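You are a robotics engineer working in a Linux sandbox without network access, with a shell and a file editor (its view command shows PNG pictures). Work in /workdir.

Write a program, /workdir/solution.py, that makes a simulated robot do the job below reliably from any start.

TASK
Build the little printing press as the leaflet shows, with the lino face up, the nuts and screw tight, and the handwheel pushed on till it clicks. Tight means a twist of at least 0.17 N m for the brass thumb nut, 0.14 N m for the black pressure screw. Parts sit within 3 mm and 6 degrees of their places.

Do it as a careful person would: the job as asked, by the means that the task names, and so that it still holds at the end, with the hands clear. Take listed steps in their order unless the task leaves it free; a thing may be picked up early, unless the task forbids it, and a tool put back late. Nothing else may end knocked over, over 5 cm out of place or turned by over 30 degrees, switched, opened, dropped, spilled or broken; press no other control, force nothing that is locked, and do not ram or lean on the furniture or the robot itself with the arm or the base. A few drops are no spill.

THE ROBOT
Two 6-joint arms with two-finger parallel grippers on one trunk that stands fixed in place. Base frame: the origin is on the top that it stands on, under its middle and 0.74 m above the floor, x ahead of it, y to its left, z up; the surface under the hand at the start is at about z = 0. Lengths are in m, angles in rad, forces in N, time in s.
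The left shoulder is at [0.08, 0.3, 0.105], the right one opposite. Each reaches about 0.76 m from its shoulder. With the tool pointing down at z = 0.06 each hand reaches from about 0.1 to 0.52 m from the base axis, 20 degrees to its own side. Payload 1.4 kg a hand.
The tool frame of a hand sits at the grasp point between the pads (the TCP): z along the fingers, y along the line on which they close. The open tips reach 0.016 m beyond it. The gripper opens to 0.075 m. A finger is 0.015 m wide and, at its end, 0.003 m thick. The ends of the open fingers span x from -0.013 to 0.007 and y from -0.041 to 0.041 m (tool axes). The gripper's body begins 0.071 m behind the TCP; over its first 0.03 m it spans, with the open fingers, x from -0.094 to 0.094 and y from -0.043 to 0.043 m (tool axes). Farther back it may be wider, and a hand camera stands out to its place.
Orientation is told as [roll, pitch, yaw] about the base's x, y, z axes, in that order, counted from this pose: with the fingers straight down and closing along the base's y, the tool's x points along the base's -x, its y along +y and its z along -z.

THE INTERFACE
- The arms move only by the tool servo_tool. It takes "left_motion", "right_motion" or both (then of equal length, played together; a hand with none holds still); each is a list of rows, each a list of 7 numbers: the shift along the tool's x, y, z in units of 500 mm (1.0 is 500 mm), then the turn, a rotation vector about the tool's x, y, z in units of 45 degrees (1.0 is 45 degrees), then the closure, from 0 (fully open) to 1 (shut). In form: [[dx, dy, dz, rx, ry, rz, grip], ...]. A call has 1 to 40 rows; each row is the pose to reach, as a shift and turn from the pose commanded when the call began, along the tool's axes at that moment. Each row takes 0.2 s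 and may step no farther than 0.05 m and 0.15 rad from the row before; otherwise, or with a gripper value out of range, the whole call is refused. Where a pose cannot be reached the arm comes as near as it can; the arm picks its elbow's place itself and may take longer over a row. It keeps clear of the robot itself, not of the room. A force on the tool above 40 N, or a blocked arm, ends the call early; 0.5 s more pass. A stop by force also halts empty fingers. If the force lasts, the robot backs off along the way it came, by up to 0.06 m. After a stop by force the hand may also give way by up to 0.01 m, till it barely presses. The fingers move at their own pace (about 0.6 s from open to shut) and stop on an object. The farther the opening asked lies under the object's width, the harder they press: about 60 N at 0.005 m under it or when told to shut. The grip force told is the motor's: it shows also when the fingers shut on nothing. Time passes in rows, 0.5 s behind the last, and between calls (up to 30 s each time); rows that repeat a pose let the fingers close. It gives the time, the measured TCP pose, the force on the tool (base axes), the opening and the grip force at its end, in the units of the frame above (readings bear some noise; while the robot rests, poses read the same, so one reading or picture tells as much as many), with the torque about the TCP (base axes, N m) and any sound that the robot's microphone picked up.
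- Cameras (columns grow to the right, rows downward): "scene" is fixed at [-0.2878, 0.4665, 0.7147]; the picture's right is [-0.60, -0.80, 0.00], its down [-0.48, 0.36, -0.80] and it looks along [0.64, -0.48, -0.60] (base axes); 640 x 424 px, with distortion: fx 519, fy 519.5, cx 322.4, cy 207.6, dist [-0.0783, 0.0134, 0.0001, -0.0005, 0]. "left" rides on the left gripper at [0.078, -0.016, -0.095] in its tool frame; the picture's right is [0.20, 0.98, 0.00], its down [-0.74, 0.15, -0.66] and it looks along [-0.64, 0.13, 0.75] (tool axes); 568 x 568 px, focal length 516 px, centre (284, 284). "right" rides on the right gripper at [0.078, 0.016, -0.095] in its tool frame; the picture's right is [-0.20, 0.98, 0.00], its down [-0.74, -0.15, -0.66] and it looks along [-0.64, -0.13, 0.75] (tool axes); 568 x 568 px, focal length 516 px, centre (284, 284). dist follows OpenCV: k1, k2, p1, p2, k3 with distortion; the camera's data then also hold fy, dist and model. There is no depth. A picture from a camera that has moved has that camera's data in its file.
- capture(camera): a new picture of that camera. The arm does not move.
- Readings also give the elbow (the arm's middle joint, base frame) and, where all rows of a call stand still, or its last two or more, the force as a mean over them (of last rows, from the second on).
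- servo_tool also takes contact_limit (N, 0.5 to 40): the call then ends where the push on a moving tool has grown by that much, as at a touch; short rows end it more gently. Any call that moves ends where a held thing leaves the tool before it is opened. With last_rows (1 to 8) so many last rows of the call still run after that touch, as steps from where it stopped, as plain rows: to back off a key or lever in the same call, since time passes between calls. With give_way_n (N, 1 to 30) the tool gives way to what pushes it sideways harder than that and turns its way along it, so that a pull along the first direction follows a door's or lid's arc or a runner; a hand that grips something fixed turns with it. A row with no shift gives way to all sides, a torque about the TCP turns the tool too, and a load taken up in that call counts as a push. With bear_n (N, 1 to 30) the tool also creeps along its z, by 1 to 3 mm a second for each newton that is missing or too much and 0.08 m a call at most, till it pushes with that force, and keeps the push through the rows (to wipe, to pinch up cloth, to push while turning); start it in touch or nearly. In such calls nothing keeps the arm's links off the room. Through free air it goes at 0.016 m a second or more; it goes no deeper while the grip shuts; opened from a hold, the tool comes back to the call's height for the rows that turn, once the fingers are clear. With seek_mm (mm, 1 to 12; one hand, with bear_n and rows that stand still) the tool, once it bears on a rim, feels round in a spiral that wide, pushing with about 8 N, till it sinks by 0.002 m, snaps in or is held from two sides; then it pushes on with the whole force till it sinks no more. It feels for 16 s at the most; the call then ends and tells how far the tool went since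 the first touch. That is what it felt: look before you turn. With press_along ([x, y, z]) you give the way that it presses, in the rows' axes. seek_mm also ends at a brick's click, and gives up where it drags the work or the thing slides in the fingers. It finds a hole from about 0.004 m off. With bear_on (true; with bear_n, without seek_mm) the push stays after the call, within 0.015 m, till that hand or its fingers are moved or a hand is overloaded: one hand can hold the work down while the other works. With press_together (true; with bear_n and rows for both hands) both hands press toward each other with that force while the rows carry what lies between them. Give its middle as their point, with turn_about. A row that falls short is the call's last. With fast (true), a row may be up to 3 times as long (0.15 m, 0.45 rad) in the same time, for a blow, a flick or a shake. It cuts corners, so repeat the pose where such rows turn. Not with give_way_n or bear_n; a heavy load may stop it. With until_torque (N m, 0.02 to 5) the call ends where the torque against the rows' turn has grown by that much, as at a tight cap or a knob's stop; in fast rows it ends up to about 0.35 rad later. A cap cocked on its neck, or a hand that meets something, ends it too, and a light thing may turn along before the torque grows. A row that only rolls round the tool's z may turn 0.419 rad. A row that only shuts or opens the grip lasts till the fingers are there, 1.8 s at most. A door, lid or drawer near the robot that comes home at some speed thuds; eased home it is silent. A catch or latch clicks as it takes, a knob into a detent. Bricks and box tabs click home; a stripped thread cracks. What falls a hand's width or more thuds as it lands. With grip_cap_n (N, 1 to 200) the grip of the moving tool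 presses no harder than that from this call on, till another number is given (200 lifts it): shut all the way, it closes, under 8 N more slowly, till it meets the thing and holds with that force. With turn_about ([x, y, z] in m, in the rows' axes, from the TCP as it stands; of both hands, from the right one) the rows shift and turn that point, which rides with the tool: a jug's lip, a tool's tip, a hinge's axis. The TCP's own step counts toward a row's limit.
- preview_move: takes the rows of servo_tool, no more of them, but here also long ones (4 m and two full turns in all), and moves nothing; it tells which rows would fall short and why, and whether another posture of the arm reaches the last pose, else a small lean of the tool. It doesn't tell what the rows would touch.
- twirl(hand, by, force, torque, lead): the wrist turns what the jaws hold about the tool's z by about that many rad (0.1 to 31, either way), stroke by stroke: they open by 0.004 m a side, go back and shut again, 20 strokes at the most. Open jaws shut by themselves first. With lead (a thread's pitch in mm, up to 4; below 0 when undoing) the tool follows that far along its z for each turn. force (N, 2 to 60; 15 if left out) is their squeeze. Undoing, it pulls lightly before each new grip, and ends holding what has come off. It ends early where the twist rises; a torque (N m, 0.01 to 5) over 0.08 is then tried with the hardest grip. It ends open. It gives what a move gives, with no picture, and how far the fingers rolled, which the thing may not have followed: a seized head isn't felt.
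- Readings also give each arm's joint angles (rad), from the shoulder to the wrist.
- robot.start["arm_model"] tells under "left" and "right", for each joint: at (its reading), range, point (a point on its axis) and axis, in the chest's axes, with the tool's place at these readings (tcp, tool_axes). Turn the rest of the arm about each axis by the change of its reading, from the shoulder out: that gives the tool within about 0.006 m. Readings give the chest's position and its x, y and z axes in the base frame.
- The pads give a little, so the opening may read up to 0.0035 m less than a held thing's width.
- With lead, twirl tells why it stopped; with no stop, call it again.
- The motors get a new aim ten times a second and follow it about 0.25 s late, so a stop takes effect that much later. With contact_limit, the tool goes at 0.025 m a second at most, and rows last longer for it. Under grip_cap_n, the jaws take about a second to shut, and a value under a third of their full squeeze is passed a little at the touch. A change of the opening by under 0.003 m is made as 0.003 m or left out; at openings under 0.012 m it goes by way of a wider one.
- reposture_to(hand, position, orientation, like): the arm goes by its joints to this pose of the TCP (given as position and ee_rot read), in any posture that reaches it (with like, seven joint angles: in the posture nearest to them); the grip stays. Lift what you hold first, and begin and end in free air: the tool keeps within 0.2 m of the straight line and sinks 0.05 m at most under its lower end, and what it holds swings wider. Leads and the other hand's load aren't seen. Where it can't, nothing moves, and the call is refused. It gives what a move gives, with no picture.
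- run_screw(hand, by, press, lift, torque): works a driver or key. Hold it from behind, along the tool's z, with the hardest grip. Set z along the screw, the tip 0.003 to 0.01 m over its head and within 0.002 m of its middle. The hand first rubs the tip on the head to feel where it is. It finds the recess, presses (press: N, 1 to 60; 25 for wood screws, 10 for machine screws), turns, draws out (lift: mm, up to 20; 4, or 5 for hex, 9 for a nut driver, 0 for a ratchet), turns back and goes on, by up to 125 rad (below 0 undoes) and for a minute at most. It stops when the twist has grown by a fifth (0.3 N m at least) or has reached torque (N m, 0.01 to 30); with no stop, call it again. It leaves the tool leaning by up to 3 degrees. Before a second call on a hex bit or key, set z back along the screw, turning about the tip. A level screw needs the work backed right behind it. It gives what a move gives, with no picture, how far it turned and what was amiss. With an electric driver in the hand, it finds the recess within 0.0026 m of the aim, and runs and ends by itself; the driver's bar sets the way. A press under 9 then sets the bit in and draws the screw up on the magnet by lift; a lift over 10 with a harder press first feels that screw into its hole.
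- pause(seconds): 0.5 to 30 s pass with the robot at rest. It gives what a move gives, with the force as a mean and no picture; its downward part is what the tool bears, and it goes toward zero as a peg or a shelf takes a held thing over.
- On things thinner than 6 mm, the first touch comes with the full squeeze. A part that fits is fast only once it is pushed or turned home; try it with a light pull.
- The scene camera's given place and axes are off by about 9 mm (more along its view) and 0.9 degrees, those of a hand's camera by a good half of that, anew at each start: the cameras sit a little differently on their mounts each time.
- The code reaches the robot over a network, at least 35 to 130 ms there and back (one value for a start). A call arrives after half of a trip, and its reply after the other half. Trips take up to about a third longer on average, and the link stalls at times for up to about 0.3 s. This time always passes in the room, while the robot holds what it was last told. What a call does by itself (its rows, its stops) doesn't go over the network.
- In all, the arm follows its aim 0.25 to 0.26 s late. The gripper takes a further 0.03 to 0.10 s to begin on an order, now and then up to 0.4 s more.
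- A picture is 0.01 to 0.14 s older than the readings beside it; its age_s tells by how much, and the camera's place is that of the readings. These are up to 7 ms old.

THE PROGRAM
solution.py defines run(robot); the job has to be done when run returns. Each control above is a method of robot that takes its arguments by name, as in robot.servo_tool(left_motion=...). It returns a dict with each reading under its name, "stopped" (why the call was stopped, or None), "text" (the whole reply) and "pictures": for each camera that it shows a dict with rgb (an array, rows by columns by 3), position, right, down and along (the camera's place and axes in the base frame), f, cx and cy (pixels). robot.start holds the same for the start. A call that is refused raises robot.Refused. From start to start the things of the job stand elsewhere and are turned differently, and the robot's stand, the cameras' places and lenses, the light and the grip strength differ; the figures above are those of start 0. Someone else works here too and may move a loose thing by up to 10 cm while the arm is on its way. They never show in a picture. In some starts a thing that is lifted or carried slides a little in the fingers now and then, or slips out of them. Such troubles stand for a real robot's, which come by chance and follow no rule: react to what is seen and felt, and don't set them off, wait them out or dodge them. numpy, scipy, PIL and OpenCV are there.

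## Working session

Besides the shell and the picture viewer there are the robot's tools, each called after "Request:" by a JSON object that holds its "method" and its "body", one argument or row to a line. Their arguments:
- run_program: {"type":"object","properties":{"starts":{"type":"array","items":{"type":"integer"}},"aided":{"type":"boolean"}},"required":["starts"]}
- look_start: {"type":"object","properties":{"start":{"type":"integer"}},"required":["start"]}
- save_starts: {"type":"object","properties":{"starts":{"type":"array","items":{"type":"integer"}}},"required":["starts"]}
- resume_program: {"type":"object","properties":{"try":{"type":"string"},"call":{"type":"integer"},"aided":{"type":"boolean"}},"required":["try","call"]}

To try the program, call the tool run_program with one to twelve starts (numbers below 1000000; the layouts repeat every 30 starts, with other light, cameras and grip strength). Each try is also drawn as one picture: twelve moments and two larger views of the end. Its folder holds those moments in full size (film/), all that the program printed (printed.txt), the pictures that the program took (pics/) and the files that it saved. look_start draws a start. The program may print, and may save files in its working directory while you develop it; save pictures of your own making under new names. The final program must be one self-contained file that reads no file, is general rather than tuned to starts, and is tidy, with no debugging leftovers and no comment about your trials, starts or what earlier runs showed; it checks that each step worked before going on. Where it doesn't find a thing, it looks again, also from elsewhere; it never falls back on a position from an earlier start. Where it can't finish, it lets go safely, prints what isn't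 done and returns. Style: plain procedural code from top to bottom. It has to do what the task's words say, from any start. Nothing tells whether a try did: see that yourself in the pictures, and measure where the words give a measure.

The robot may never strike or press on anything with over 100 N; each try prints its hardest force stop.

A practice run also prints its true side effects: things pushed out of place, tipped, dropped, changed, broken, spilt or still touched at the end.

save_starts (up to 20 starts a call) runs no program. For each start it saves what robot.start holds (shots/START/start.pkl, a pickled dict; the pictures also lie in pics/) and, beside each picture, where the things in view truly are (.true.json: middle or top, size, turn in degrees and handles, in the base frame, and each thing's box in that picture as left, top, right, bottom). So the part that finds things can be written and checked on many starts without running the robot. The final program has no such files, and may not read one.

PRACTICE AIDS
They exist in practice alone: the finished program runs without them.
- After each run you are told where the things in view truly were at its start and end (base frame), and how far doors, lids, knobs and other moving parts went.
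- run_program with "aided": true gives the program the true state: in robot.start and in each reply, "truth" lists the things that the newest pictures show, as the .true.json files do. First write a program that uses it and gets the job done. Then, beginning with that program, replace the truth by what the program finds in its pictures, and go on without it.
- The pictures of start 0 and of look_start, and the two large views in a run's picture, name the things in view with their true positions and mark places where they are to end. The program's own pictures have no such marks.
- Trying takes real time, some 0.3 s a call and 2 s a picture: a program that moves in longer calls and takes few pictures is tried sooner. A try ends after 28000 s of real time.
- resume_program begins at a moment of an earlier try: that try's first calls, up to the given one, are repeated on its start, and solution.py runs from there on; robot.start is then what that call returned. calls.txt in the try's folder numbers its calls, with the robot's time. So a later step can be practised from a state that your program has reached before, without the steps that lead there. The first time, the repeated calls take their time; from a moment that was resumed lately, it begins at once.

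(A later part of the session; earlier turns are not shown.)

```bash
cd /workdir; cat src/d_arms.py src/e_motion.py
```

```text
# ---------------------------------------------------------------- the arms' kinematics
# Joints: base, shoulder, elbow, wrist pitch, wrist yaw, roll. All of this works on stacks of poses, too.

JOINTS = [0, 1, 3, 4, 5, 6]
SHOULDER, UPPER_ARM, FOREARM, WRIST = 0.02 * X, 0.264 * Z, 0.245 * X + 0.06 * Z, -0.074 * Z
TOOL_DOWN = np.diag([-1.0, 1, -1, 1])
FLANGE = moved((-0.044, 0, -0.1663)) @ TOOL_DOWN
ARM_BALLS = [(0, (0, 0, -75), 55), (0, (12, 0, -10), 52), (1, (0, 0, 60), 42), (1, (0, 0, 110), 36), (1, (0, 0, 160), 36),
             (1, (0, 0, 210), 42), (2, (0, 0, 5), 55), (2, (40, 0, 55), 48), (2, (95, 0, 60), 35), (2, (145, 0, 60), 33),
             (2, (195, 0, 60), 35), (3, (0, 0, -5), 48), (3, (68, 0, -74), 44)]
HAND_BALLS = [((-44, 0, -160), 47), ((-48, 0, -115), 42), ((-70, 26, -70), 40), ((-70, -26, -70), 40), ((-14, 26, -66), 42),
              ((-14, -26, -66), 42), ((-10, 36, -18), 24), ((-10, -36, -18), 24), ((-8, 0, -14), 30), ((0, 38, 8), 10),
              ((0, -38, 8), 10), ((35, 0, -110), 18), ((87, 0, -105), 22)]
RADII = np.array([ball[-1] for ball in ARM_BALLS + HAND_BALLS]) * MM
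FOOT = np.array([[9, 83, 37, 27], [9, -83, 37, 27]]) * MM
POLE = np.array([[40, 0, 15, 48], [35, 0, 55, 38]] + [[40 - 0.33 * z, 0, z, 26] for z in range(90, 600, 35)]) * MM


def spin(axis, angles):
    """A stack of turns about coordinate axis 0, 1 or 2."""
    poses = np.zeros(np.shape(angles) + (4, 4)) + np.eye(4)
    i, j = (axis + 1) % 3, (axis + 2) % 3
    poses[..., i, i] = poses[..., j, j] = np.cos(angles)
    poses[..., j, i] = np.sin(angles)
    poses[..., i, j] = -poses[..., j, i]
    return poses


def links(arm, joints):
    """The poses of turret, upper arm, forearm, wrist and tool."""
    q = np.moveaxis(joints, -1, 0)
    turret = moved(arm.base) @ spin(2, q[0])
    upper = turret @ moved(SHOULDER) @ spin(1, q[1])
    fore = upper @ moved(UPPER_ARM) @ spin(1, q[2] - PI / 2)
    wrist = fore @ moved(FOREARM) @ spin(1, q[3] - PI / 2)
    return turret, upper, fore, wrist, wrist @ moved(WRIST) @ spin(0, PI / 2 - q[4]) @ spin(2, -q[5]) @ FLANGE


def solve(arm, tools):
    """The joints that give these tool poses; not a number where the arm is too short."""
    hand = tools @ invert(FLANGE)
    out = hand[..., :3, 3] - arm.base
    base = np.arctan2(out[..., 1], out[..., 0])
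    hand = spin(2, -base) @ hand
    pitch = np.arctan2(hand[..., 0, 2], hand[..., 2, 2])
    far = length(out[..., :2]) - SHOULDER[0] - WRIST[2] * np.sin(pitch)
    high = out[..., 2] - WRIST[2] * np.cos(pitch)
    upper, fore = UPPER_ARM[2], length(FOREARM)
    cosine = (far ** 2 + high ** 2 - upper ** 2 - fore ** 2) / (2 * upper * fore)
    bend = np.arccos(np.where(np.abs(cosine) < 1, cosine, np.nan))
    shoulder = np.arctan2(far, high) - np.arctan2(fore * np.sin(bend), upper + fore * np.cos(bend))
    elbow = bend + np.arctan2(FOREARM[2], FOREARM[0])
    return np.stack([base, shoulder, elbow, pitch + PI - shoulder - elbow, PI / 2 + np.arcsin(hand[..., 1, 2].clip(-1, 1)),
                     np.arctan2(-hand[..., 1, 0], hand[..., 1, 1])], axis=-1)


def joint_errors(errors, joints):
    """How far the joints truly stand from their readings: an offset each, and sag under the arm's weight."""
    q = np.moveaxis(joints, -1, 0)
    hand = 0.15 * np.sin(q[1] + q[2] + q[3])
    fore = hand + 0.25 * np.sin(q[1] + q[2] - 0.24)
    levers = np.stack([0 * hand, fore + 0.26 * np.sin(q[1]), fore, hand, 0.1 * np.cos(q[4]), 0 * hand], axis=-1)
    return errors[:6] + errors[6:12] * levers


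def modelled_camera(arm, joints, errors):
    return links(arm, joints + joint_errors(errors, joints))[-1] @ arm.lens @ untwist(errors[12:])


def camera_at(arm, joints):
    """Where the hand's camera truly is at these joint readings. The offset is what the last picture added to the model."""
    return arm.offset @ modelled_camera(arm, joints, arm.errors)


def tool_at(arm, joints):
    """Where the fingers truly are at these joint readings."""
    return camera_at(arm, joints) @ invert(arm.eye)


def joints_for(arm, tools):
    """The joint readings that truly bring the fingers to these poses."""
    true = solve(arm, invert(arm.offset) @ tools @ arm.eye @ invert(arm.lens @ untwist(arm.errors[12:])))
    return true - joint_errors(arm.errors, true - joint_errors(arm.errors, true))


def balls(arm, joints):
    """The middles of the balls that stand for the arm and its hand."""
    poses = links(arm, joints + joint_errors(arm.errors, joints))
    hand = [(4, np.add(at, -0.2 * arm.side * max(at[0], 0) * Y), radius) for at, radius in HAND_BALLS]
    return np.stack([poses[link][..., :3, :3] @ np.multiply(at, MM) + poses[link][..., :3, 3]
                     for link, at, _ in ARM_BALLS + hand], axis=-2)


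def ball_gap(middles, radii, others, other_radii):
    return (length(middles[..., None, :] - others[..., None, :, :]) - radii[:, None] - other_radii).min((-1, -2))


def body_gap(arm, joints, middles):
    """The clearance of an arm's balls from the robot itself, from the table, and from postures in which it was held up."""
    outer = len(ARM_BALLS) - 1
    own = ball_gap(middles[..., outer:, :], RADII[outer:], middles[..., :6, :], RADII[:6])
    foot = ball_gap(middles[..., outer:, :], RADII[outer:], arm.base * (X + Y) + FOOT[:, :3], FOOT[:, 3])
    pole = ball_gap(middles[..., 4:, :], RADII[4:], POLE[:, :3], POLE[:, 3]) + 0.005
    neighbour = ball_gap(middles[..., outer - 1:, :], RADII[outer - 1:], arm.neighbour, RADII[:7]) - 0.022
    table = (middles[..., 6:outer + 2, 2] - RADII[6:outer + 2]).min(-1)
    bars = 0.15 * length((joints[..., None, :] - arm.bars) * [1, 1, 1, 0.5, 0.5, 0.3]).min(-1, initial=9) - 0.01
    return np.min([own, foot, pole, neighbour, table, bars], axis=0)


def joint_room(arm, joints):
    return np.minimum(joints - arm.limits[:, 0], arm.limits[:, 1] - joints)


def strain(arm, joints, spare=0.03):
    """A cost for postures: it grows near the joints' ends, the body and the other shoulder, and is infinite beyond them."""
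    cost, fine = np.full(joints.shape[:-1], np.inf), (joint_room(arm, joints) > spare).all(-1)
    joints = joints[fine]
    middles = balls(arm, joints)
    clearance, apart = body_gap(arm, joints, middles), length(middles[:, 11:14, :2] - arm.neighbour[0, :2]).min(1)
    cost[fine] = np.where(clearance > 0, 4 * np.exp(-clearance.clip(0) / 0.008) + 3 * np.exp((0.13 - apart) / 0.04)
                          + np.exp(-joint_room(arm, joints) / 0.1).sum(-1) + 0.3 * (joints[:, 4] - PI / 2) ** 2, np.inf)
    return cost


def read_pose(reading, name):
    roll, pitch, yaw = reading[name + "_ee_rot"]
    return rigid(yaw * Z, reading[name + "_position"]) @ rigid(pitch * Y) @ rigid(roll * X) @ TOOL_DOWN


def camera_pose(shot):
    return from_axes(shot["right"], shot["down"], shot["along"], shot["position"])


def make_arm(start, name):
    model = start["arm_model"][name]
    limits = np.array(model["range"])[JOINTS]
    limits[0] = np.sort(limits[0] * model["axis"][0][2])
    limits[2, 0], limits[4] = 0.5, (0.4, PI - 0.4)
    side = 1 if name == "left" else -1
    arm = Record(name=name, side=side, limits=limits, errors=np.zeros(18), sightings=[], droop=np.zeros(6), closure=0,
                 held=None, white=None, offset=np.eye(4), bars=np.zeros((0, 6)),
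                 base=np.add(start["chest position"], [*model["point"][0][:2], model["point"][1][2]]),
                 lens=invert(read_pose(start, name)) @ camera_pose(start["pictures"][name]))
    arm.eye = arm.lens
    arm.rest = solve(arm, moved((0.24, 0.41 * side, 0.2)) @ rigid(0.55 * side * Z) @ rigid(-0.3 * Y) @ TOOL_DOWN)
    arm.neighbour = balls(arm, arm.rest)[:7] * (1 - 2 * Y)
    return arm


# ---------------------------------------------------------------- commanding the arms
# A joint trails its command by its friction (the play) and by its load (the droop).

world = Record(clicked=False)
PLAY = np.array([5, 8, 10, 9, 7, 7]) * 0.001
STIFFNESS = np.array([80, 80, 80, 10, 10, 4])
FULL_OPENING = 0.075


def other(arm):
    return world.arms[arm is world.arms[0]]


def take(reading):
    for arm in world.arms:
        arm.joints = solve(arm, read_pose(reading, arm.name))
        arm.opening = reading[arm.name + "_gripper_width"]
        if arm.held:
            arm.held.pose = tool_at(arm, arm.joints) @ invert(arm.held.grasp)
    world.reading = reading
    world.clicked |= any(word in reading["text"].partition("heard:")[2] for word in ("click", "snap"))


def check_hold(arm):
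    part = arm.held
    if part and arm.opening < part.width * MM * 0.75 - 2 * MM:
        arm.held = None
        forget(part)
        set_fingers(arm, FULL_OPENING / 3)
        raise Trouble("the %s slipped out of the fingers" % part.kind.name)


def send(arm, aims, **options):
    """Plays commanded postures as rows, and tells whether all of them were followed."""
    for first in range(0, len(aims), 24):
        batch = np.array(aims[first:first + 24])
        steps = [twist(pose) for pose in invert(links(arm, arm.aim)[-1]) @ links(arm, batch)[-1]]
        rows = [[*(step[:3] / 0.5).tolist(), *(step[3:] / (PI / 4)).tolist(), float(arm.closure)] for step in steps]
        try:
            take(world.robot.servo_tool(**{arm.name + "_motion": rows}, **options))
        except world.robot.Refused as refusal:
            raise Trouble("a move was refused: %s" % refusal)
        short = world.reading["stopped"] or "out of reach" in world.reading["text"]
        if "would meet" in world.reading["text"]:
            arm.bars = np.vstack([arm.bars, arm.joints])
        arm.aim, arm.droop = (arm.joints, np.zeros(6)) if short else (batch[-1], arm.droop)
        check_hold(arm)
        if short:
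            return False
    return True


def spaced(arm, start, end, shift, turn):
    """Postures from after start to end, so that the tool steps no farther than shift and turn."""
    tools = links(arm, np.linspace(start, end, 11))[-1]
    steps = np.array([twist(invert(a) @ b) for a, b in zip(tools, tools[1:])])
    count = int(10 * max(length(steps[:, :3]).max() / shift, length(steps[:, 3:]).max() / turn)) + 1
    return list(np.linspace(start, end, count + 1)[1:])


def line_to(arm, tool, shift=0.01, turn=0.06):
    """Postures along the straight line from the fingers to a pose."""
    here = tool_at(arm, arm.joints)
    step = twist(invert(here) @ tool)
    count = int(max(length(step[:3]) / shift, length(step[3:]) / turn)) + 1
    return postures_for(arm, [here @ untwist(step * (k + 1) / count) for k in range(count)])


def postures_for(arm, tools):
    postures = joints_for(arm, np.array(tools))
    if not np.isfinite(postures).all():
        raise Trouble("the %s arm is too short" % arm.name)
    return postures.clip(arm.limits[:, 0] + 0.025, arm.limits[:, 1] - 0.025)


def follow(arm, postures, **options):
    """Goes through postures, with each joint's command ahead by its play."""
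    aims = postures + arm.droop + PLAY * np.tanh(np.diff(np.vstack([arm.joints, postures]), axis=0) / 0.002)
    return send(arm, spaced(arm, arm.aim, aims[0], 0.045, 0.14) + list(aims[1:]), **options)


def lead_for(arm, point, force):
    """How far the joints' commands have to lead for the hand to push on one of its points with a force."""
    places = apply_all(tool_at(arm, arm.joints + 1e-4 * np.eye(7)[:, :6]), point[None])[:, 0]
    return (places[:6] - places[6]) / 1e-4 @ force / STIFFNESS


def learn_droop(arm, posture, gain):
    arm.droop = np.clip(arm.droop + gain * (posture - arm.joints), -0.03, 0.03)


def glide(arm, tool, free=True, lead=0):
    """Goes straight to a pose with a fading tremble that frees the joints from their friction, and then takes up a lead.

    Free air tells the droop. Gives the shift from that pose to where the fingers end."""
    postures = line_to(arm, tool, 0.01 if free else 0.003)
    ways = PLAY * np.array(list(itertools.product((1, -1), repeat=6)))
    tips = links(arm, postures[-1] + np.vstack([ways, np.zeros(6)]))[-1][:, :3, 3]
    sizes = np.concatenate([np.full(len(postures), 2.6), np.geomspace(3.2, 0.9, 14), [0]])
    tremble = (sizes * (-1) ** np.arange(len(sizes)))[:, None] * ways[length(tips[:-1] - tips[-1]).argmin()]
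    aims = np.vstack([postures, postures[-1] + lead * ramp(np.arange(15), 1, 9)[:, None]]) + arm.droop + tremble
    if send(arm, spaced(arm, arm.aim, aims[0], 0.045, 0.14) + list(aims[1:])) and free:
        learn_droop(arm, postures[-1], 0.9 if len(postures) > 1 else 0.5)
    return tool_at(arm, arm.joints)[:3, 3] - tool[:3, 3]


def advance(arm, tool):
    """Goes straight on to a pose in short strides, till something is in the way. Gives how far short it ends."""
    way = unit(tool[:3, 3] - tool_at(arm, arm.joints)[:3, 3])
    postures = line_to(arm, tool, 0.006)
    for stride in np.array_split(postures, (len(postures) + 3) // 4):
        follow(arm, stride)
        if (tool_at(arm, stride[-1]) - tool_at(arm, arm.joints))[:3, 3] @ way > 5 * MM:
            break
    return (tool - tool_at(arm, arm.joints))[:3, 3] @ way


def relax(arm):
    """Stops pushing, and stays."""
    send(arm, spaced(arm, arm.aim, arm.joints + arm.droop, 0.02, 0.1))


def set_fingers(arm, opening, squeeze=200):
    arm.closure = np.clip(1 - opening / FULL_OPENING, 0, 1)
    send(arm, [arm.aim] * (3 if squeeze == 200 else 5), grip_cap_n=squeeze)


# ---------------------------------------------------------------- finding a free way

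def without(things, others):
    return [thing for thing in things if not any(thing is other for other in others)]


def obstacles(apart):
    return without(world.fixtures + world.parts, [apart])


def hand_of(arm):
    return hand_shape(arm.side, 5 * round(arm.opening / 0.005))


def clearance(arm, joints, far=0.05):
    """For a stack of postures: how far arm, hand and load keep from everything else, and their lowest points."""
    middles = balls(arm, joints)
    tools = tool_at(arm, joints)
    others = np.vstack([balls(other(arm), other(arm).joints), POLE[:, :3], middles[0, :1]])
    sizes = np.concatenate([RADII, POLE[:, 3], RADII[:1]])
    room = np.minimum(body_gap(arm, joints, middles) + 0.01, ball_gap(middles, RADII, others[:len(RADII)], RADII) - 0.008)
    points = apply_all(tools, hand_of(arm).cloud)
    if arm.held:
        load = apply_all(tools @ invert(arm.held.grasp), arm.held.shape.cloud)
        room = np.minimum(room, ball_gap(load, np.zeros(load.shape[1]), others, sizes))
        points = np.hstack([points, load])
    lowest = points[..., 2].min(1)
    radii = np.concatenate([RADII[6:len(ARM_BALLS)], np.zeros(points.shape[1])])
    points = np.hstack([middles[:, 6:len(ARM_BALLS)], points])
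    for thing in obstacles(arm.held):
        local = apply(invert(thing.pose), points)
        outside = np.maximum(thing.shape.low - local, local - thing.shape.high).max(-1) - radii
        near = outside < far
        if near.any():
            outside[near] = depth(thing.shape, local[near]) - np.broadcast_to(radii, near.shape)[near]
            room = np.minimum(room, outside.min(1))
    return np.minimum(room, far), lowest


def route(arm, goal):
    """Postures that lead to the goal, clear of everything and high over the table; none if there is no way."""
    ends = np.array([arm.joints, goal])
    room, low = clearance(arm, ends)
    places = tool_at(arm, ends)
    if room[1] < -0.005:
        return []

    def free(joints):
        away = length(tool_at(arm, joints)[:, None, :3, 3] - places[:, :3, 3])
        clear, lowest = clearance(arm, joints)
        return ((clear > np.minimum(world.margin, (room - 0.002 + 0.15 * away).min(1)))
                & (lowest > np.minimum(0.07 + world.margin, (low - 0.002 + 0.4 * away).min(1))))

    nodes = [ends - lift * np.eye(6)[1] for lift in (0.1, 0.2, 0.35, 0.5, 0.7)]
    for step in (0.03, 0.06, 0.1):
        nodes += [joints_for(arm, places @ moved(-step * Z)), joints_for(arm, moved(step * Z) @ places)]
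    shares = world.chance.uniform(size=(150, 1))
    nodes.append(ends[0] + shares * (ends[1] - ends[0]) + world.chance.normal((0, -0.4, 0, 0, 0, 0), 0.35, (150, 6)))
    nodes = np.vstack(nodes)
    nodes = nodes[np.isfinite(nodes).all(1)].clip(arm.limits[:, 0] + 0.04, arm.limits[:, 1] - 0.04)
    nodes = np.vstack([ends, nodes[free(nodes)]])
    costs = length((nodes[:, None] - nodes) * [1, 1, 1, 0.7, 0.7, 0.4]) + 0.1
    checked = set()
    for _ in range(400):
        before = dijkstra(costs, indices=1, return_predecessors=True)[1]
        if before[0] < 0:
            break
        path = [0]
        while path[-1] != 1:
            path.append(before[path[-1]])
        for leg in zip(path, path[1:]):
            if leg not in checked and not free(np.array(spaced(arm, *nodes[list(leg)], 0.012, 0.06))).all():
                costs[leg] = costs[leg[::-1]] = np.inf
                break
            checked.add(leg)
        else:
            return nodes[path[1:]]
    return []


def travel(arm, goal):
    """Goes to a posture. Where the hand is hemmed in it rises, where it is held up it backs off, and it tries another way."""
    for _ in range(3):
        postures, arm.offset = [arm.joints], np.eye(4)
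        for posture in route(arm, goal):
            postures += spaced(arm, postures[-1], posture, 0.035, 0.11)
        if len(postures) > 1 and follow(arm, np.array(postures[1:])):
            return learn_droop(arm, goal, 0.5)
        back = postures[:length(postures - arm.joints).argmin()][:-4:-1]
        if back:
            follow(arm, np.array(spaced(arm, arm.joints, back[0], 0.035, 0.11) + back[1:]))
        else:
            withdraw(arm, 0.05)
    raise Trouble("the %s arm finds no free way" % arm.name)


def park(arm):
    """Draws an arm with an empty hand back to its own side."""
    if np.abs(arm.joints - arm.rest).max() > 0.1 and not arm.held:
        travel(arm, arm.rest)
```

```bash
cd /workdir; cat src/h_planning.py
```

```text
# ---------------------------------------------------------------- choosing grasps
# The hand comes and goes straight from above, so a map of heights tells where it has room.

MAP_CORNER, MAP_SIZE = np.array([-0.2, -0.9]), np.array([1000, 1800])
HOVER = 0.045


def height_map(things):
    """The top of the highest thing over each square millimetre."""
    heights = np.zeros(MAP_SIZE, np.float32)
    for thing in things:
        for solid, planes in zip(thing.shape.solids, np.split(thing.shape.planes, thing.shape.first[1:])):
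            corners = (apply(thing.pose, solid)[:, :2] - MAP_CORNER) / MM
            low, high = (np.clip(end, 0, MAP_SIZE).astype(int) for end in (corners.min(0), corners.max(0) + 2))
            patch = np.s_[low[0]:high[0], low[1]:high[1]]
            normals = planes[:, :3] @ thing.pose[:3, :3].T
            rise = np.where(np.abs(normals[:, 2]) < 1e-6, 1e-6, normals[:, 2])
            cells = np.moveaxis(np.mgrid[patch], 0, 2) * MM + MAP_CORNER
            levels = (normals @ thing.pose[:3, 3] - planes[:, 3] - cells @ normals[:, :2].T) / rise
            top = levels[..., rise > 0].min(2)
            heights[patch] = np.maximum(heights[patch], top * (top > levels[..., rise < 0].max(2)))
    return heights


def widened(heights, radius):
    return cv2.dilate(heights, cv2.getStructuringElement(cv2.MORPH_ELLIPSE, (2 * radius + 1,) * 2))


def headroom(heights, points):
    """How far the lowest of some points is above the map."""
    cells = ((points[..., :2] - MAP_CORNER) / MM + 0.5).astype(int).clip(0, MAP_SIZE - 1)
    return (points[..., 2] - heights[cells[..., 0], cells[..., 1]]).min(-1)


def maps_around(part, tight, roomy, resting=False):
    """Maps of all but a part, widened by the room that the hand needs and by the room that it likes."""
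    heights = height_map(obstacles(part))
    sink = headroom(heights, apply(part.pose, part.shape.hull_points)) if resting else 0
    heights += np.clip(sink, -0.006, 0.005) * (sink < 0.005)
    return widened(heights, tight), widened(heights, roomy)


def reach_costs(arm, tools, shifts):
    """The strain of the worst posture that the tools have at these shifts."""
    costs, partner = np.zeros(tools.shape[:-2]), other(arm)
    for shift in shifts:
        open_ = np.isfinite(costs)
        joints = joints_for(arm, moved(shift) @ tools[open_])
        if partner.held:
            joints[~(ball_gap(balls(arm, joints), RADII, balls(partner, partner.joints), RADII) > 0.03)] = np.nan
        costs[open_] = np.maximum(costs[open_], strain(arm, joints, 0.02 if arm.held else 0.06))
    return costs


def way_out(tool):
    """The steepest way up along the faces that the fingers close on."""
    return unit(Z - tool[2, 1] * tool[:3, 1])


def grasp_costs(arm, kind, grasps, pose, maps, shifts, drop=0, releasing=False):
    """For each twin and grasp on a part at a pose: a cost, and how far above the pose the hand has to stop."""
    tools = (pose @ kind.twins)[:, None] @ grasps.poses
    slants, stops = np.abs(tools[..., :3, 1] @ unit(shifts[0])), np.zeros(tools.shape[:2])
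    costs = np.where((tools[..., 2, 2] < 0.2) & (slants < (0.2 if releasing else 0.6)), 0.4 * (1 + tools[..., 2, 2]) + 2 * slants, np.inf)
    costs[np.isfinite(costs)] += reach_costs(arm, tools[np.isfinite(costs)], shifts)
    for failure in world.failures:
        costs += 2 * np.exp(-np.sum(((tools - failure) / [0.7, 0.7, 0.7, 0.03]) ** 2, axis=(2, 3)))
    for t, g in zip(*np.nonzero(np.isfinite(costs))):
        opening = min(grasps.widths[g] + 7, 75) if releasing else grasps.openings[g]
        points = apply(tools[t, g].astype(np.float32), hand_points(arm.side, int(grasps.widths[g]), int(opening)))
        if slants[t, g] > 0.1:
            points = np.vstack([points, points + 0.02 * way_out(tools[t, g])])
        stops[t, g] = max(0, MM - headroom(maps[0], points))
        squeeze = np.clip(2 * MM - stops[t, g] - headroom(maps[1], points), 0, 0.008)
        costs[t, g] += np.inf if stops[t, g] > drop else 80 * stops[t, g] + 150 * squeeze
    return costs, stops


def grasps_of(kind):
    """The grasps on a kind in which the pads have enough to hold and the rest of the hand keeps off."""
    if kind.grasps is None:
        pad = box(np.arange(-12, 6.5), [0], np.arange(-8, 16)) * MM
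        pad = pad[depth(fingers_shape(0), pad + MM * Y) < 0]
        rows = []
        for closing, width, middles in kind.grips:
            for middle, turn, reach, sign in itertools.product(middles, np.arange(0, 360, 7.5), (13, 9, 2), (1, -1)[:2 - kind.round]):
                ahead = rigid(closing * np.radians(turn))[:3, :3] @ np.roll(closing, 1)
                pose = from_axes(np.cross(sign * closing, ahead), sign * closing, ahead, np.multiply(middle, MM)) @ moved((MM, 0, -reach * MM))
                area = min((depth(kind.shape, apply(pose, pad + side * (width / 2 - 1) * MM * Y)) < 0).sum() for side in (1, -1))
                lever = length(np.multiply(middle, MM) - kind.shape.centre)
                if area > 24 and gap(hand_shape(1, width + 7), pose, kind.shape, HERE) > 1.5 * MM:
                    cost = 40 / area + 100 * lever * (1 + kind.weight) / np.sqrt(area) + 0.3 * (reach > 9) + 0.6 * (width < 12)
                    rows.append((pose, width, min(75, np.ptp(kind.shape.corners @ closing) / MM + 12), cost))
        kind.grasps = Record(**dict(zip(("poses", "widths", "openings", "costs"), map(np.array, zip(*rows)))))
    return kind.grasps


def fitted(name):
    return next((part for part in world.parts if part.state == "fitted" and part.kind.name == name), None)


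def base_of(step):
    return fitted(step.base) or world.frame


def base_pose(step):
    """The frame's pose as the part that a step builds on has it."""
    base = base_of(step)
    return base.pose if base is world.frame else base.pose @ invert(base.step.seat)


def way_of(step):
    return world.frame.pose[:3, :3] @ step.way


def seat_costs(arm, kind, grasps, step, maps):
    """For each twin and grasp: the cost of setting a part in, and how far above its seat it is let go."""
    shifts = [way_of(step) * (step.gates[0] + 0.005), np.zeros(3)]
    costs, stops = grasp_costs(arm, kind, grasps, base_pose(step) @ step.entry, maps, shifts, step.drop + 2 * MM * bool(arm.held), True)
    return np.where(arm.side * step.way[1] < 0, np.inf, costs), stops


def free_spots(part, count):
    """Places on the board with room round them, spread over what the arms reach."""
    taken = height_map(obstacles(part)) > BOARD_TOP + 0.004
    room = cv2.distanceTransform((~taken).astype(np.uint8), cv2.DIST_L2, 3) * MM
    inset = part.shape.radius / MM
    spots = apply(world.fixtures[1].pose, box(np.arange(inset - 165, 100, 10), np.arange(-300, 301, 10), [0]) * MM)
    cells = ((spots[:, :2] - MAP_CORNER) / MM).astype(int)
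    space = np.minimum(room[cells[:, 0], cells[:, 1]] - part.shape.radius, length(spots[:, :2] - middle_of(world.frame)[:2]) - 0.11)
    chosen = []
    for aim in np.linspace(-0.15, 0.2, count):
        worth = space.clip(None, 0.04) - 0.15 * length(spots[:, :2] - (0.25, aim)) - (space < 0.012)
        chosen.append(spots[worth.argmax()])
    return np.unique(chosen, axis=0)


def table_costs(arm, kind, grasps, poses):
    """For each pose on the open table and each grasp: a rough cost of the best twin."""
    costs = np.full((len(poses), len(kind.twins), len(grasps.poses)), np.inf)
    corners = np.array([hand_shape(arm.side, int(opening)).corners for opening in grasps.openings])
    for k, pose in enumerate(poses):
        tools = (pose @ kind.twins)[:, None] @ grasps.poses
        lowest = np.einsum("tgd,gnd->tgn", tools[..., 2, :3], corners).min(2) + tools[..., 2, 3]
        fine = (tools[..., 2, 2] < -0.2) & (np.abs(tools[..., 2, 1]) < 0.2) & (lowest > BOARD_TOP + 0.5 * MM)
        costs[k][fine] = reach_costs(arm, tools[fine], [HOVER * Z, 0 * Z]) + 0.8 * (1 + tools[fine][:, 2, 2])
    return costs.min(1)


def table_poses(part):
    """Steady poses in which a part can be put down."""
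    kind = part.kind
    ups = {"screw": [X], "nut": [Z, -Z, X], "handwheel": [Y, -Y]}.get(kind.name, kind.ups)
    return np.array([moved(spot) @ pose for spot in free_spots(part, 3) for pose in rest_poses(kind, ups, 30)])


def shifted_poses(part):
    """Poses on free spots of the board in which a part lies the same way up as now."""
    level = resting(part.shape, part.pose[2, :3])
    return np.array([moved(spot) @ turn @ level for spot in free_spots(part, 5) for turn in spin(2, np.arange(12) * PI / 6)])


def regrasp_costs(part, picks, seats, toll):
    """Poses to put a part down in, and for each of them, each arm and each grasp the cost of going on that way."""
    kind, grasps = part.kind, grasps_of(part.kind)
    poses, maps = table_poses(part), maps_around(part, 2, 8)
    table = np.stack([table_costs(arm, kind, grasps, poses) for arm in world.arms], axis=1)
    checked = set()
    while True:
        onward = seats
        for _ in range(4):
            values = (table + grasps.costs + onward).min((1, 2)) + toll
            through = table + values[:, None, None]
            onward = np.minimum(seats, through.min(0))
        first = (through + picks).min((1, 2)).argmin()
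        second = (through + table[first] + grasps.costs).min((1, 2)).argmin()
        if {first, second} <= checked or len(checked) > 24:
            return poses, through
        for k in {first, second} - checked:
            checked.add(k)
            table[k] = [grasp_costs(arm, kind, grasps, poses[k], maps, [HOVER * Z, 0 * Z], MM)[0].min(0) for arm in world.arms]


def plan(part, step, toll):
    """The arm and grasp to take a part with, and the poses to put it down in, best first, if it cannot go straight in.

    toll is the cost of putting it down and taking it anew. Where no grasp leads on, the part is only moved into the open."""
    kind, grasps = part.kind, grasps_of(part.kind)
    near, far = maps_around(part, 2, 8, True), maps_around(part, 2, 4)
    picks, stops = np.swapaxes([grasp_costs(arm, kind, grasps, part.pose, near, [HOVER * Z, 0 * Z], 8 * MM) for arm in world.arms], 0, 1)
    picks += grasps.costs + 400 * stops
    deep = np.where(stops > 3 * MM, np.inf, picks)
    onward = seats = np.array([seat_costs(arm, kind, grasps, step, far)[0].min(0) for arm in world.arms])
    if not (deep.min(1) + seats).min() < (seats + grasps.costs).min() + toll + 1:
        poses, through = regrasp_costs(part, deep.min(1), seats, toll)
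        onward = np.minimum(seats, through.min(0))
    totals = deep + onward[:, None]
    stuck = not np.isfinite(totals.min())
    if not np.isfinite(picks.min()):
        doubt(part)
        raise Trouble("there is no way to take the %s" % kind.name)
    a, t, g = np.unravel_index((picks if stuck else totals).argmin(), totals.shape)
    pose = invert(part.pose) @ moved(stops[a, t, g] * Z) @ part.pose @ kind.twins[t] @ grasps.poses[g]
    grasp = Record(pose=pose, width=grasps.widths[g], opening=grasps.openings[g], cost=totals.min())
    if stuck:
        return world.arms[a], grasp, list(shifted_poses(part))
    if onward[a, g] == seats[a, g]:
        return world.arms[a], grasp, []
    return world.arms[a], grasp, [poses[k] for k in np.argsort(through[:, a, g])[:12] if np.isfinite(through[k, a, g])]
```

```bash
cd /workdir; cat src/i_handling.py
```

```text
# ---------------------------------------------------------------- taking and putting down

IN_HAND = np.array([2, 0.5, 2, 1, 4, 1])
ON_FRAME = (1, 1, 0.3, 0.2, 0.2, 0.7)


def raised(pose, height, way=Z):
    return moved(height * way) @ pose


def tool_of(arm):
    return tool_at(arm, arm.joints)


def withdraw(arm, height, way=Z):
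    """Draws the hand straight back, as far as the arm allows."""
    lifts = np.array([raised(tool_of(arm), lift, way) for lift in np.linspace(0, max(height, MM), 12)])
    joints = joints_for(arm, lifts)
    worth = np.isfinite(strain(arm, joints, 0)) + np.linspace(1, 1.5, len(lifts))
    follow(arm, line_to(arm, lifts[(worth * (joint_room(arm, joints) > 0).all(1)).argmax()]))


def stray(part, pose):
    """How far a part's corners lie from where they would at a pose, or at any that looks the same."""
    corners = part.shape.cloud
    return length(apply_all(pose @ part.kind.twins, corners) - apply(part.pose, corners)).max(1).min()


def nearest_twin(kind, pose, like):
    """The pose that looks the same as pose and is turned most like another."""
    twins = pose @ kind.twins
    twin = twins[np.sum(twins[:, :3, :3] * like[:3, :3], axis=(1, 2)).argmax()]
    if kind.round:
        old, new = like[:3, :3] @ kind.axis, twin[:3, :3] @ kind.axis
        twin[:3, :3] = (rigid(unit(np.cross(old, new)) * angle_between(old, new)) @ like)[:3, :3]
    return twin


def refit(view, part, spread):
    """Fits a part anew near its known pose. Tells whether it shows there."""
    known = part.pose
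    score, share = best_fit(view, part, [known], spread, 18 + 3 * spread[0])
    seen = score > 0.66 and share > 0.25 and (tint_score(view, part, scenery()) > 0.3 or score > 0.8)
    part.pose = nearest_twin(part.kind, part.pose, known) if seen else known
    return seen


def hand_tie(view, part, spread):
    return tie(view, invert(view.arm.eye), part, part.grasp, spread)


def fit_held(view, slack=1):
    """Finds how the part sits in the fingers of the hand that took a picture. Gives the fit's score."""
    part, fits = view.arm.held, []
    tool = view.pose @ invert(view.arm.eye)
    strays = world.chance.normal(size=(40, 6)) * IN_HAND * slack * np.repeat([MM, PI / 180], 3)
    poses = np.array([tool @ untwist(step) @ invert(part.grasp) for step in strays])
    for part.pose in [tool @ invert(part.grasp)] + [pose for _, pose in slide(view, part.shape, poses, 4, 1)[:3]]:
        adjust([part], [(view, part)], [hand_tie(view, part, IN_HAND * slack)], scenery(), np.geomspace(5, 1, 8))
        fits.append((fit_score(view, part, scenery())[0], part.pose))
        if fits[-1][0] > 0.85:
            break
    score, pose = max(fits, key=lambda fit: fit[0])
    part.pose = nearest_twin(part.kind, pose, tool @ invert(part.grasp))
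    part.grasp = invert(part.pose) @ tool
    return score


def pick(arm, part, grasp):
    """Takes a part. The hand's camera leads the fingers round it."""
    park(other(arm))
    set_fingers(arm, grasp.opening * MM)
    way = way_out(part.pose @ grasp.pose)
    world.failures.append(part.pose @ grasp.pose)
    travel(arm, joints_for(arm, raised(part.pose @ grasp.pose, HOVER, way)))
    try:
        for height, spread in ((HOVER / 2, (10, 10, 5, 4, 4, 6)), (0, (2, 2, 2, 2, 2, 2))):
            known, view = part.pose, snap(arm)
            if share_in_sight(view, part) > 0.3 and not refit(view, part, spread) or stray(part, known) > 0.02:
                raise Trouble("the %s is not where it was seen" % part.kind.name)
            short = glide(arm, raised(part.pose @ grasp.pose, height, way), height > 0) @ way
        if short > 4 * MM:
            raise Trouble("the fingers do not get round the %s" % part.kind.name)
        part.grasp, part.width = invert(part.pose) @ tool_of(arm), grasp.width
        set_fingers(arm, 0)
        if abs(arm.opening / MM + 1 - grasp.width) > 3:
            set_fingers(arm, grasp.opening * MM)
            raise Trouble("the fingers did not close well on the %s" % part.kind.name)
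        part.grasp[:3, 3] -= part.grasp[:3, 1] * ((part.grasp[:3, 3] - grasp.pose[:3, 3]) @ part.grasp[:3, 1])
        arm.held, part.state, part.spare_poses = part, "held", shifted_poses(part)
    finally:
        withdraw(arm, HOVER, Z if arm.held else way)
    fit_held(snap(arm))
    world.failures.pop()


def let_go(arm, state):
    relax(arm)
    part, arm.held = arm.held, None
    part.state = state
    set_fingers(arm, min(part.width + 7, 75) * MM)


def held_grasp(part):
    return Record(poses=part.grasp[None], widths=[part.width], openings=[part.width])


def put_down(arm, poses):
    """Puts the held part on the board, in the first of these poses that the hand has room for."""
    part = arm.held
    maps = maps_around(part, 2, 8)
    park(other(arm))
    for drop, pose in [*itertools.product((4 * MM, 12 * MM), poses), *itertools.product((4 * MM, 20 * MM, 50 * MM), part.spare_poses)]:
        costs, _ = grasp_costs(arm, part.kind, held_grasp(part), pose, maps, [HOVER * Z, drop * Z], drop, True)
        if np.isfinite(costs).any():
            tool = pose @ part.kind.twins[costs.argmin()] @ part.grasp
            if manages(travel, arm, joints_for(arm, raised(tool, HOVER))):
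                advance(arm, raised(tool, -6 * MM))
                let_go(arm, "loose")
                return withdraw(arm, HOVER)
            if not arm.held:
                return
    raise Trouble("there is no place to put the %s down" % part.kind.name)


# ---------------------------------------------------------------- setting parts in

def landmarks(view):
    """The frame, and those of its parts that show in a view."""
    return [world.frame] + [part for part in world.parts if part.state == "fitted" and share_in_sight(view, part) > 0.3]


def register(view):
    """Corrects a view's pose, and with it the arm's, by the press in it. Tells whether the press shows."""
    known, marks, fits = view.pose, landmarks(view), []
    belief = tie(ORIGIN, known, view, HERE, (4, 4, 4, 1, 1, 1))
    for shift in likely_shifts(view, marks, scenery(), 0.009) + [np.zeros(3)]:
        view.pose = moved(-shift) @ known
        adjust([view], [(view, mark) for mark in marks], [belief], scenery(), np.geomspace(5, 1, 8))
        scores, shares = np.transpose([fit_score(view, mark, scenery()) for mark in marks])
        fits.append((np.average(scores, weights=shares * [len(mark.shape.edges) for mark in marks] + 1e-6), view.pose))
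        if fits[-1][0] > 0.78:
            break
    score, pose = max(fits, key=lambda fit: fit[0])
    view.pose = pose if score > 0.64 else known
    view.score = score
    if score > 0.72 and not view.arm.held and min(length(sighting[0] - view.joints) for sighting in view.arm.sightings) > 0.15:
        note_sighting(view)
    move_view(view, view.pose)
    return score > 0.64


def move_view(view, pose):
    arm = view.arm
    view.pose, arm.offset = pose, pose @ invert(camera_at(arm, view.joints)) @ arm.offset
    if arm.held:
        arm.held.pose = tool_of(arm) @ invert(arm.held.grasp)


def watch(arm, path):
    """Brings the other hand's camera to where it sees the held part from the side, clear of the arm's path."""
    part, watcher = arm.held, other(arm)
    swept = balls(arm, path).reshape(-1, 3)
    own, last = (unit(camera_at(each, each.joints)[:3, 3] - middle_of(part)) for each in (arm, watcher))

    def dislike(joints, ways):
        room = ball_gap(balls(watcher, joints), RADII, swept, np.tile(RADII, len(path)))
        return np.where(room > 0.015, 4 * (ways @ own) ** 2 + 4 * (ways[:, 2] - 0.4) ** 2 + 2 * (ways @ last > 0.96), np.inf)

    set_fingers(watcher, FULL_OPENING)
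    return look_at(watcher, part, 0.19 + part.shape.radius / 2, 0.37, dislike)


def measure(own, side, base):
    """Finds a held part and its base in the frame, from the hand's own picture and the other's. Tells whether that shows it.

    The part hides much of the press from its own hand, so the side view also gets to say where that hand is."""
    arm, part = own.arm, own.arm.held
    views = [own, side] if side and register(side) else [own]
    modelled = own.pose
    register(own)
    fit_held(own)
    bases = without([base], [world.frame])
    ties = [tie(ORIGIN, view.pose, view, HERE, (1, 1, 3, 0.3, 0.3, 0.3)) for view in views[1:]] + [anchor(base, ON_FRAME) for base in bases]
    free, fits, held = [own, part] + views[1:] + bases, [], invert(own.pose) @ part.pose
    known = [item.pose for item in free]
    starts = [(own.pose, part.pose, 1)]
    if len(views) > 1:
        depths = np.array([raised(part.pose, off, unit(middle_of(part) - own.pose[:3, 3])) for off in np.arange(-14, 15, 2) * MM])
        starts += [(own.pose, pose, 1) for _, pose in slide(side, part.shape, depths, 6, 1)[:2]]
        part.pose = modelled @ held
        shifts = [0 * Z] + likely_shifts(side, [part], scenery(), 0.012)[:2]
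        starts += [(moved(shift) @ modelled, moved(shift) @ part.pose, 2) for shift in shifts]
    for eye, start, slack in starts:
        for item, pose in zip(free, [eye, start] + known[2:]):
            item.pose = pose
        beliefs = [tie(ORIGIN, eye, own, HERE, (slack, slack, 3, 0.3, 0.3, 0.3)), hand_tie(own, part, IN_HAND)]
        adjust(free, list(itertools.product(views, [part, world.frame] + bases)), ties + beliefs, scenery(), np.geomspace(5, 1, 8))
        scores = [fit_score(view, part, scenery())[0] for view in views]
        fits.append((sum(scores) + 0.5 * fit_score(own, world.frame, scenery())[0] - 0.04 * bool(fits), scores[-1], [item.pose for item in free]))
        if scores[-1] > 0.82:
            break
    _, score, poses = max(fits, key=lambda fit: fit[0])
    for item, pose in zip(free, poses):
        item.pose = pose
    tool = own.pose @ invert(arm.eye)
    part.grasp = invert(nearest_twin(part.kind, part.pose, tool @ invert(part.grasp))) @ tool
    for view in views:
        move_view(view, view.pose)
    return len(views) > 1 and score > 0.6


def line_up(arm, step, entry, gate, tolerance):
    """Brings the held part to a gate before its place, till both cameras see it in line."""
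    part, watcher, seen = arm.held, other(arm), True
    for attempt in range(8):
        glide(arm, raised(base_pose(step) @ entry, gate, way_of(step)) @ part.grasp)
        if seen and shows(watcher, part):
            side = snap(watcher)
        else:
            side = watch(arm, line_to(arm, base_pose(step) @ entry @ part.grasp, 0.03))
        seen = measure(snap(arm), side, base_of(step)) or attempt > 2
        misses = apply(part.pose, part.shape.cloud) - apply(base_pose(step) @ entry, part.shape.cloud)
        if seen and length(np.cross(misses, way_of(step))).max() < tolerance * (1 + 0.2 * attempt):
            return
    raise Trouble("the %s cannot be lined up" % part.kind.name)


def tap_in(arm, step, tool):
    """Taps on the rim with the held part, each time at the likeliest spot that is left. Gives the shift at which it sinks in."""
    way, hub = way_of(step), invert(arm.held.grasp)[:3, 3]
    across = world.frame.pose[:3, :3] @ np.diag(step.narrow) @ world.frame.pose[:3, :3].T
    spots = world.chance.normal(0, 1.5 * MM, (400, 3)) @ across
    chances, drift = np.exp(-0.5 * (length(spots) / (1.2 * MM)) ** 2), np.zeros(3)
    for _ in range(5):
        spot = spots[chances.argmax()]
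        glide(arm, raised(moved(spot - drift) @ tool, step.gates[-1], way))
        for force in (1.8, 4):
            glide(arm, raised(moved(spot - drift) @ tool, step.rim - 1.5 * MM, way), False, lead_for(arm, hub, -force * way))
            miss = apply(tool_of(arm), hub) - apply(tool, hub)
            landed = miss @ across
            log('tap', force, spot * 1000, miss * 1000)
            if length(landed) > 4.5 * MM:
                return None
            if miss @ way < max(step.rim - 4.5 * MM, step.guided):
                return landed
        drift += 0.4 * (landed - spot)
        chances *= 1 - 0.6 * np.exp(-(length(spots - landed) / MM) ** 2)
    return None


def lower_in(arm, step, tool, stop):
    """Brings the held part from its last gate toward a pose, up to stop before it. Tells whether it got far enough."""
    way, hub = way_of(step), invert(arm.held.grasp)[:3, 3]
    landed = tap_in(arm, step, tool) if step.rim else 0 * way
    if landed is None:
        return False
    goal = raised(moved(landed / 2) @ tool, stop, way)
    if (tool_of(arm) - goal)[:3, 3] @ way < 8 * MM or advance(arm, goal) < 5 * MM:
        glide(arm, goal, False, lead_for(arm, hub, -1.5 * way) * bool(step.twist))
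    log('sunk', (apply(tool_of(arm), hub) - apply(tool, hub)) * 1000)
    return (apply(tool_of(arm), hub) - apply(tool, hub)) @ way < step.guided


def set_in(arm, step):
    """Carries the held part to its place, sets it in and lets go."""
    part, way = arm.held, way_of(step)
    costs, stops = seat_costs(arm, part.kind, held_grasp(part), step, maps_around(part, 1, 4))
    if not np.isfinite(costs.min()):
        raise Trouble("the %s does not sit well in the fingers" % part.kind.name)
    entry, stop = step.entry @ part.kind.twins[costs.argmin()], stops.ravel()[costs.argmin()] - MM

    def tool_out(height):
        return raised(base_pose(step) @ entry, height, way) @ part.grasp

    def still_out():
        return (tool_of(arm) - tool_out(0))[:3, 3] @ way

    park(other(arm))
    world.failures.append(tool_out(0))
    travel(arm, joints_for(arm, tool_out(step.gates[0] + 0.005)))
    try:
        line_up(arm, step, entry, step.gates[0], 3 * MM)
        for _ in range(4):
            line_up(arm, step, entry, step.gates[-1], 1.7 * MM)
            world.clicked = False
            if lower_in(arm, step, tool_out(0), stop) and (step.name != "handwheel" or push_on(arm, -way)):
                world.failures.pop()
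                return let_go(arm, "set")
        raise Trouble("the %s does not go in" % part.kind.name)
    finally:
        withdraw(arm, step.gates[0] + 0.005 - still_out(), way)


def shows(arm, thing):
    view = foreseen(arm, arm.joints)
    return length(view.pose[:3, 3] - middle_of(thing)) < 0.4 and share_in_sight(view, thing) > 0.35


def offset_from(part, place):
    """The shift of a part's middle from a place, and the way that its top leans, both in the axes of the place."""
    relative = invert(nearest_twin(part.kind, place, part.pose)) @ part.pose
    turn = place[:3, :3].T @ nearest_twin(part.kind, place, part.pose)[:3, :3]
    return turn @ (apply(relative, part.shape.centre) - part.shape.centre), turn @ twist(relative)[3:]


def is_at(part, place):
    shift, turn = offset_from(part, place)
    return length(shift) < 2.2 * MM and abs(shift[2]) < 1.5 * MM and length(turn) < np.radians(4)


def check_place(part, step, place):
    """Looks at a part and its base, and once more from elsewhere if the part seems off. Tells whether it is at a place."""
    bases = without([base_of(step)], [world.frame])
    guesses = [base_pose(step) @ place, nearest_twin(part.kind, part.pose, base_pose(step) @ place)]
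    part.pose, tried, views = guesses[0], [np.zeros(3)], []
    for attempt, arm in enumerate(sorted(world.arms, key=lambda arm: (not shows(arm, part), -arm.opening)) * 2):
        before = part.pose
        if attempt == 0 and shows(arm, part):
            view = snap(arm)
        else:
            park(other(arm))
            set_fingers(arm, FULL_OPENING)
            view = look_at(arm, part, 0.19 + part.shape.radius / 2, 0.33, lambda joints, ways: 2 * (ways @ np.array(tried).T).max(1))
        tried.append(unit(camera_at(arm, arm.joints)[:3, 3] - middle_of(part)))
        score, share = best_fit(view, part, guesses, (2, 2, 4, 2, 2, 2)) if view and register(view) else (0, 0)
        if score < 0.7 or share < 0.25:
            part.pose = before
            continue
        views.append(view)
        beliefs = [anchor(part, [0.5] * 6, nearest_twin(part.kind, guesses[0], part.pose))] + [anchor(base, ON_FRAME) for base in bases]
        adjust([part] + bases, list(itertools.product(views, [part] + bases)), beliefs, scenery(), (5, 4, 3, 2, 1.5, 1, 1))
        part.pose = nearest_twin(part.kind, part.pose, guesses[0])
        if is_at(part, base_pose(step) @ place) or len(views) > 1:
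            break
    if not views:
        if part.state != "fitted":
            forget(part)
        raise Trouble("the %s is not seen in its place" % part.kind.name)
    return is_at(part, base_pose(step) @ place)


def poking_pose(part, point, way, distance):
    """An arm and a pose in which its shut fingertips touch a point of a part, with room to push on."""
    before, after = (widened(height_map(obstacles(apart)), 1) for apart in (None, part))
    tips = fingers_shape(0).corners[fingers_shape(0).corners[:, 2] > 0.015]
    yaw, pitch, roll = world.chance.uniform(-1, 1, (3, 4000)) * [[PI], [1.2], [0.6]]
    tools = spin(2, yaw) @ spin(1, pitch) @ spin(0, roll) @ TOOL_DOWN
    ends = apply_all(tools, tips - tips.mean(0))
    tools[:, :3, 3] = point - tools[:, :3, :3] @ tips.mean(0) - way * (ends @ way).max(1)[:, None]
    arms = [arm for arm in world.arms if not arm.held]
    costs = np.array([reach_costs(arm, tools, [HOVER * Z - 0.006 * way, distance * way]) for arm in arms]) - 2 * tools[:, :3, 2] @ way
    for a, k in zip(*np.unravel_index(np.argsort(costs, axis=None)[:np.isfinite(costs).sum()], costs.shape)):
        points = apply(tools[k], hand_points(arms[a].side, 0, 0))
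        if min(headroom(before, points - 0.006 * way), headroom(after, points + distance * way)) > 1.5 * MM:
            return arms[a], tools[k]
    raise Trouble("the fingertips do not get at the %s" % part.kind.name)


def bring_tips(arm, tool, way):
    """Brings the shut fingertips to just before a pose in which they touch something."""
    park(other(arm))
    set_fingers(arm, 0)
    travel(arm, joints_for(arm, raised(tool, HOVER * Z - 0.006 * way, 1)))
    for height in (HOVER / 3, 0):
        register(snap(arm))
        glide(arm, raised(tool, height * Z - 0.006 * way, 1))
    register(snap(arm))


def push_home(part, step):
    """Pushes a part that stands off its place along one axis. A flat one is slid toward its lower side."""
    seat = base_pose(step) @ step.seat
    part.pose = nearest_twin(part.kind, part.pose, seat)
    shift, turn = offset_from(part, seat)
    if step.name in ("bed", "lino"):
        shift = (shift + 0.03 * np.cross(Z, turn)) * (X + Y)
    back = np.sign(shift) * (np.abs(shift) == np.abs(shift).max())
    way = -seat[:3, :3] @ back
    face = part.shape.centre + back * (part.shape.high - part.shape.centre)
    path = apply(seat, face) - apply(part.pose, face)
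    distance = max(path @ way, 0) + (1.2 * MM if step.name == "lino" else 0.2 * MM)
    arm, tool = poking_pose(part, apply(part.pose, face) + (path - way * (path @ way)) / 3, way, distance)
    bring_tips(arm, tool, way)
    glide(arm, raised(tool, distance, way), False)
    withdraw(arm, 0.012, -way)
    withdraw(arm, HOVER + 0.03)
    part.pose = moved(distance * way) @ part.pose
```

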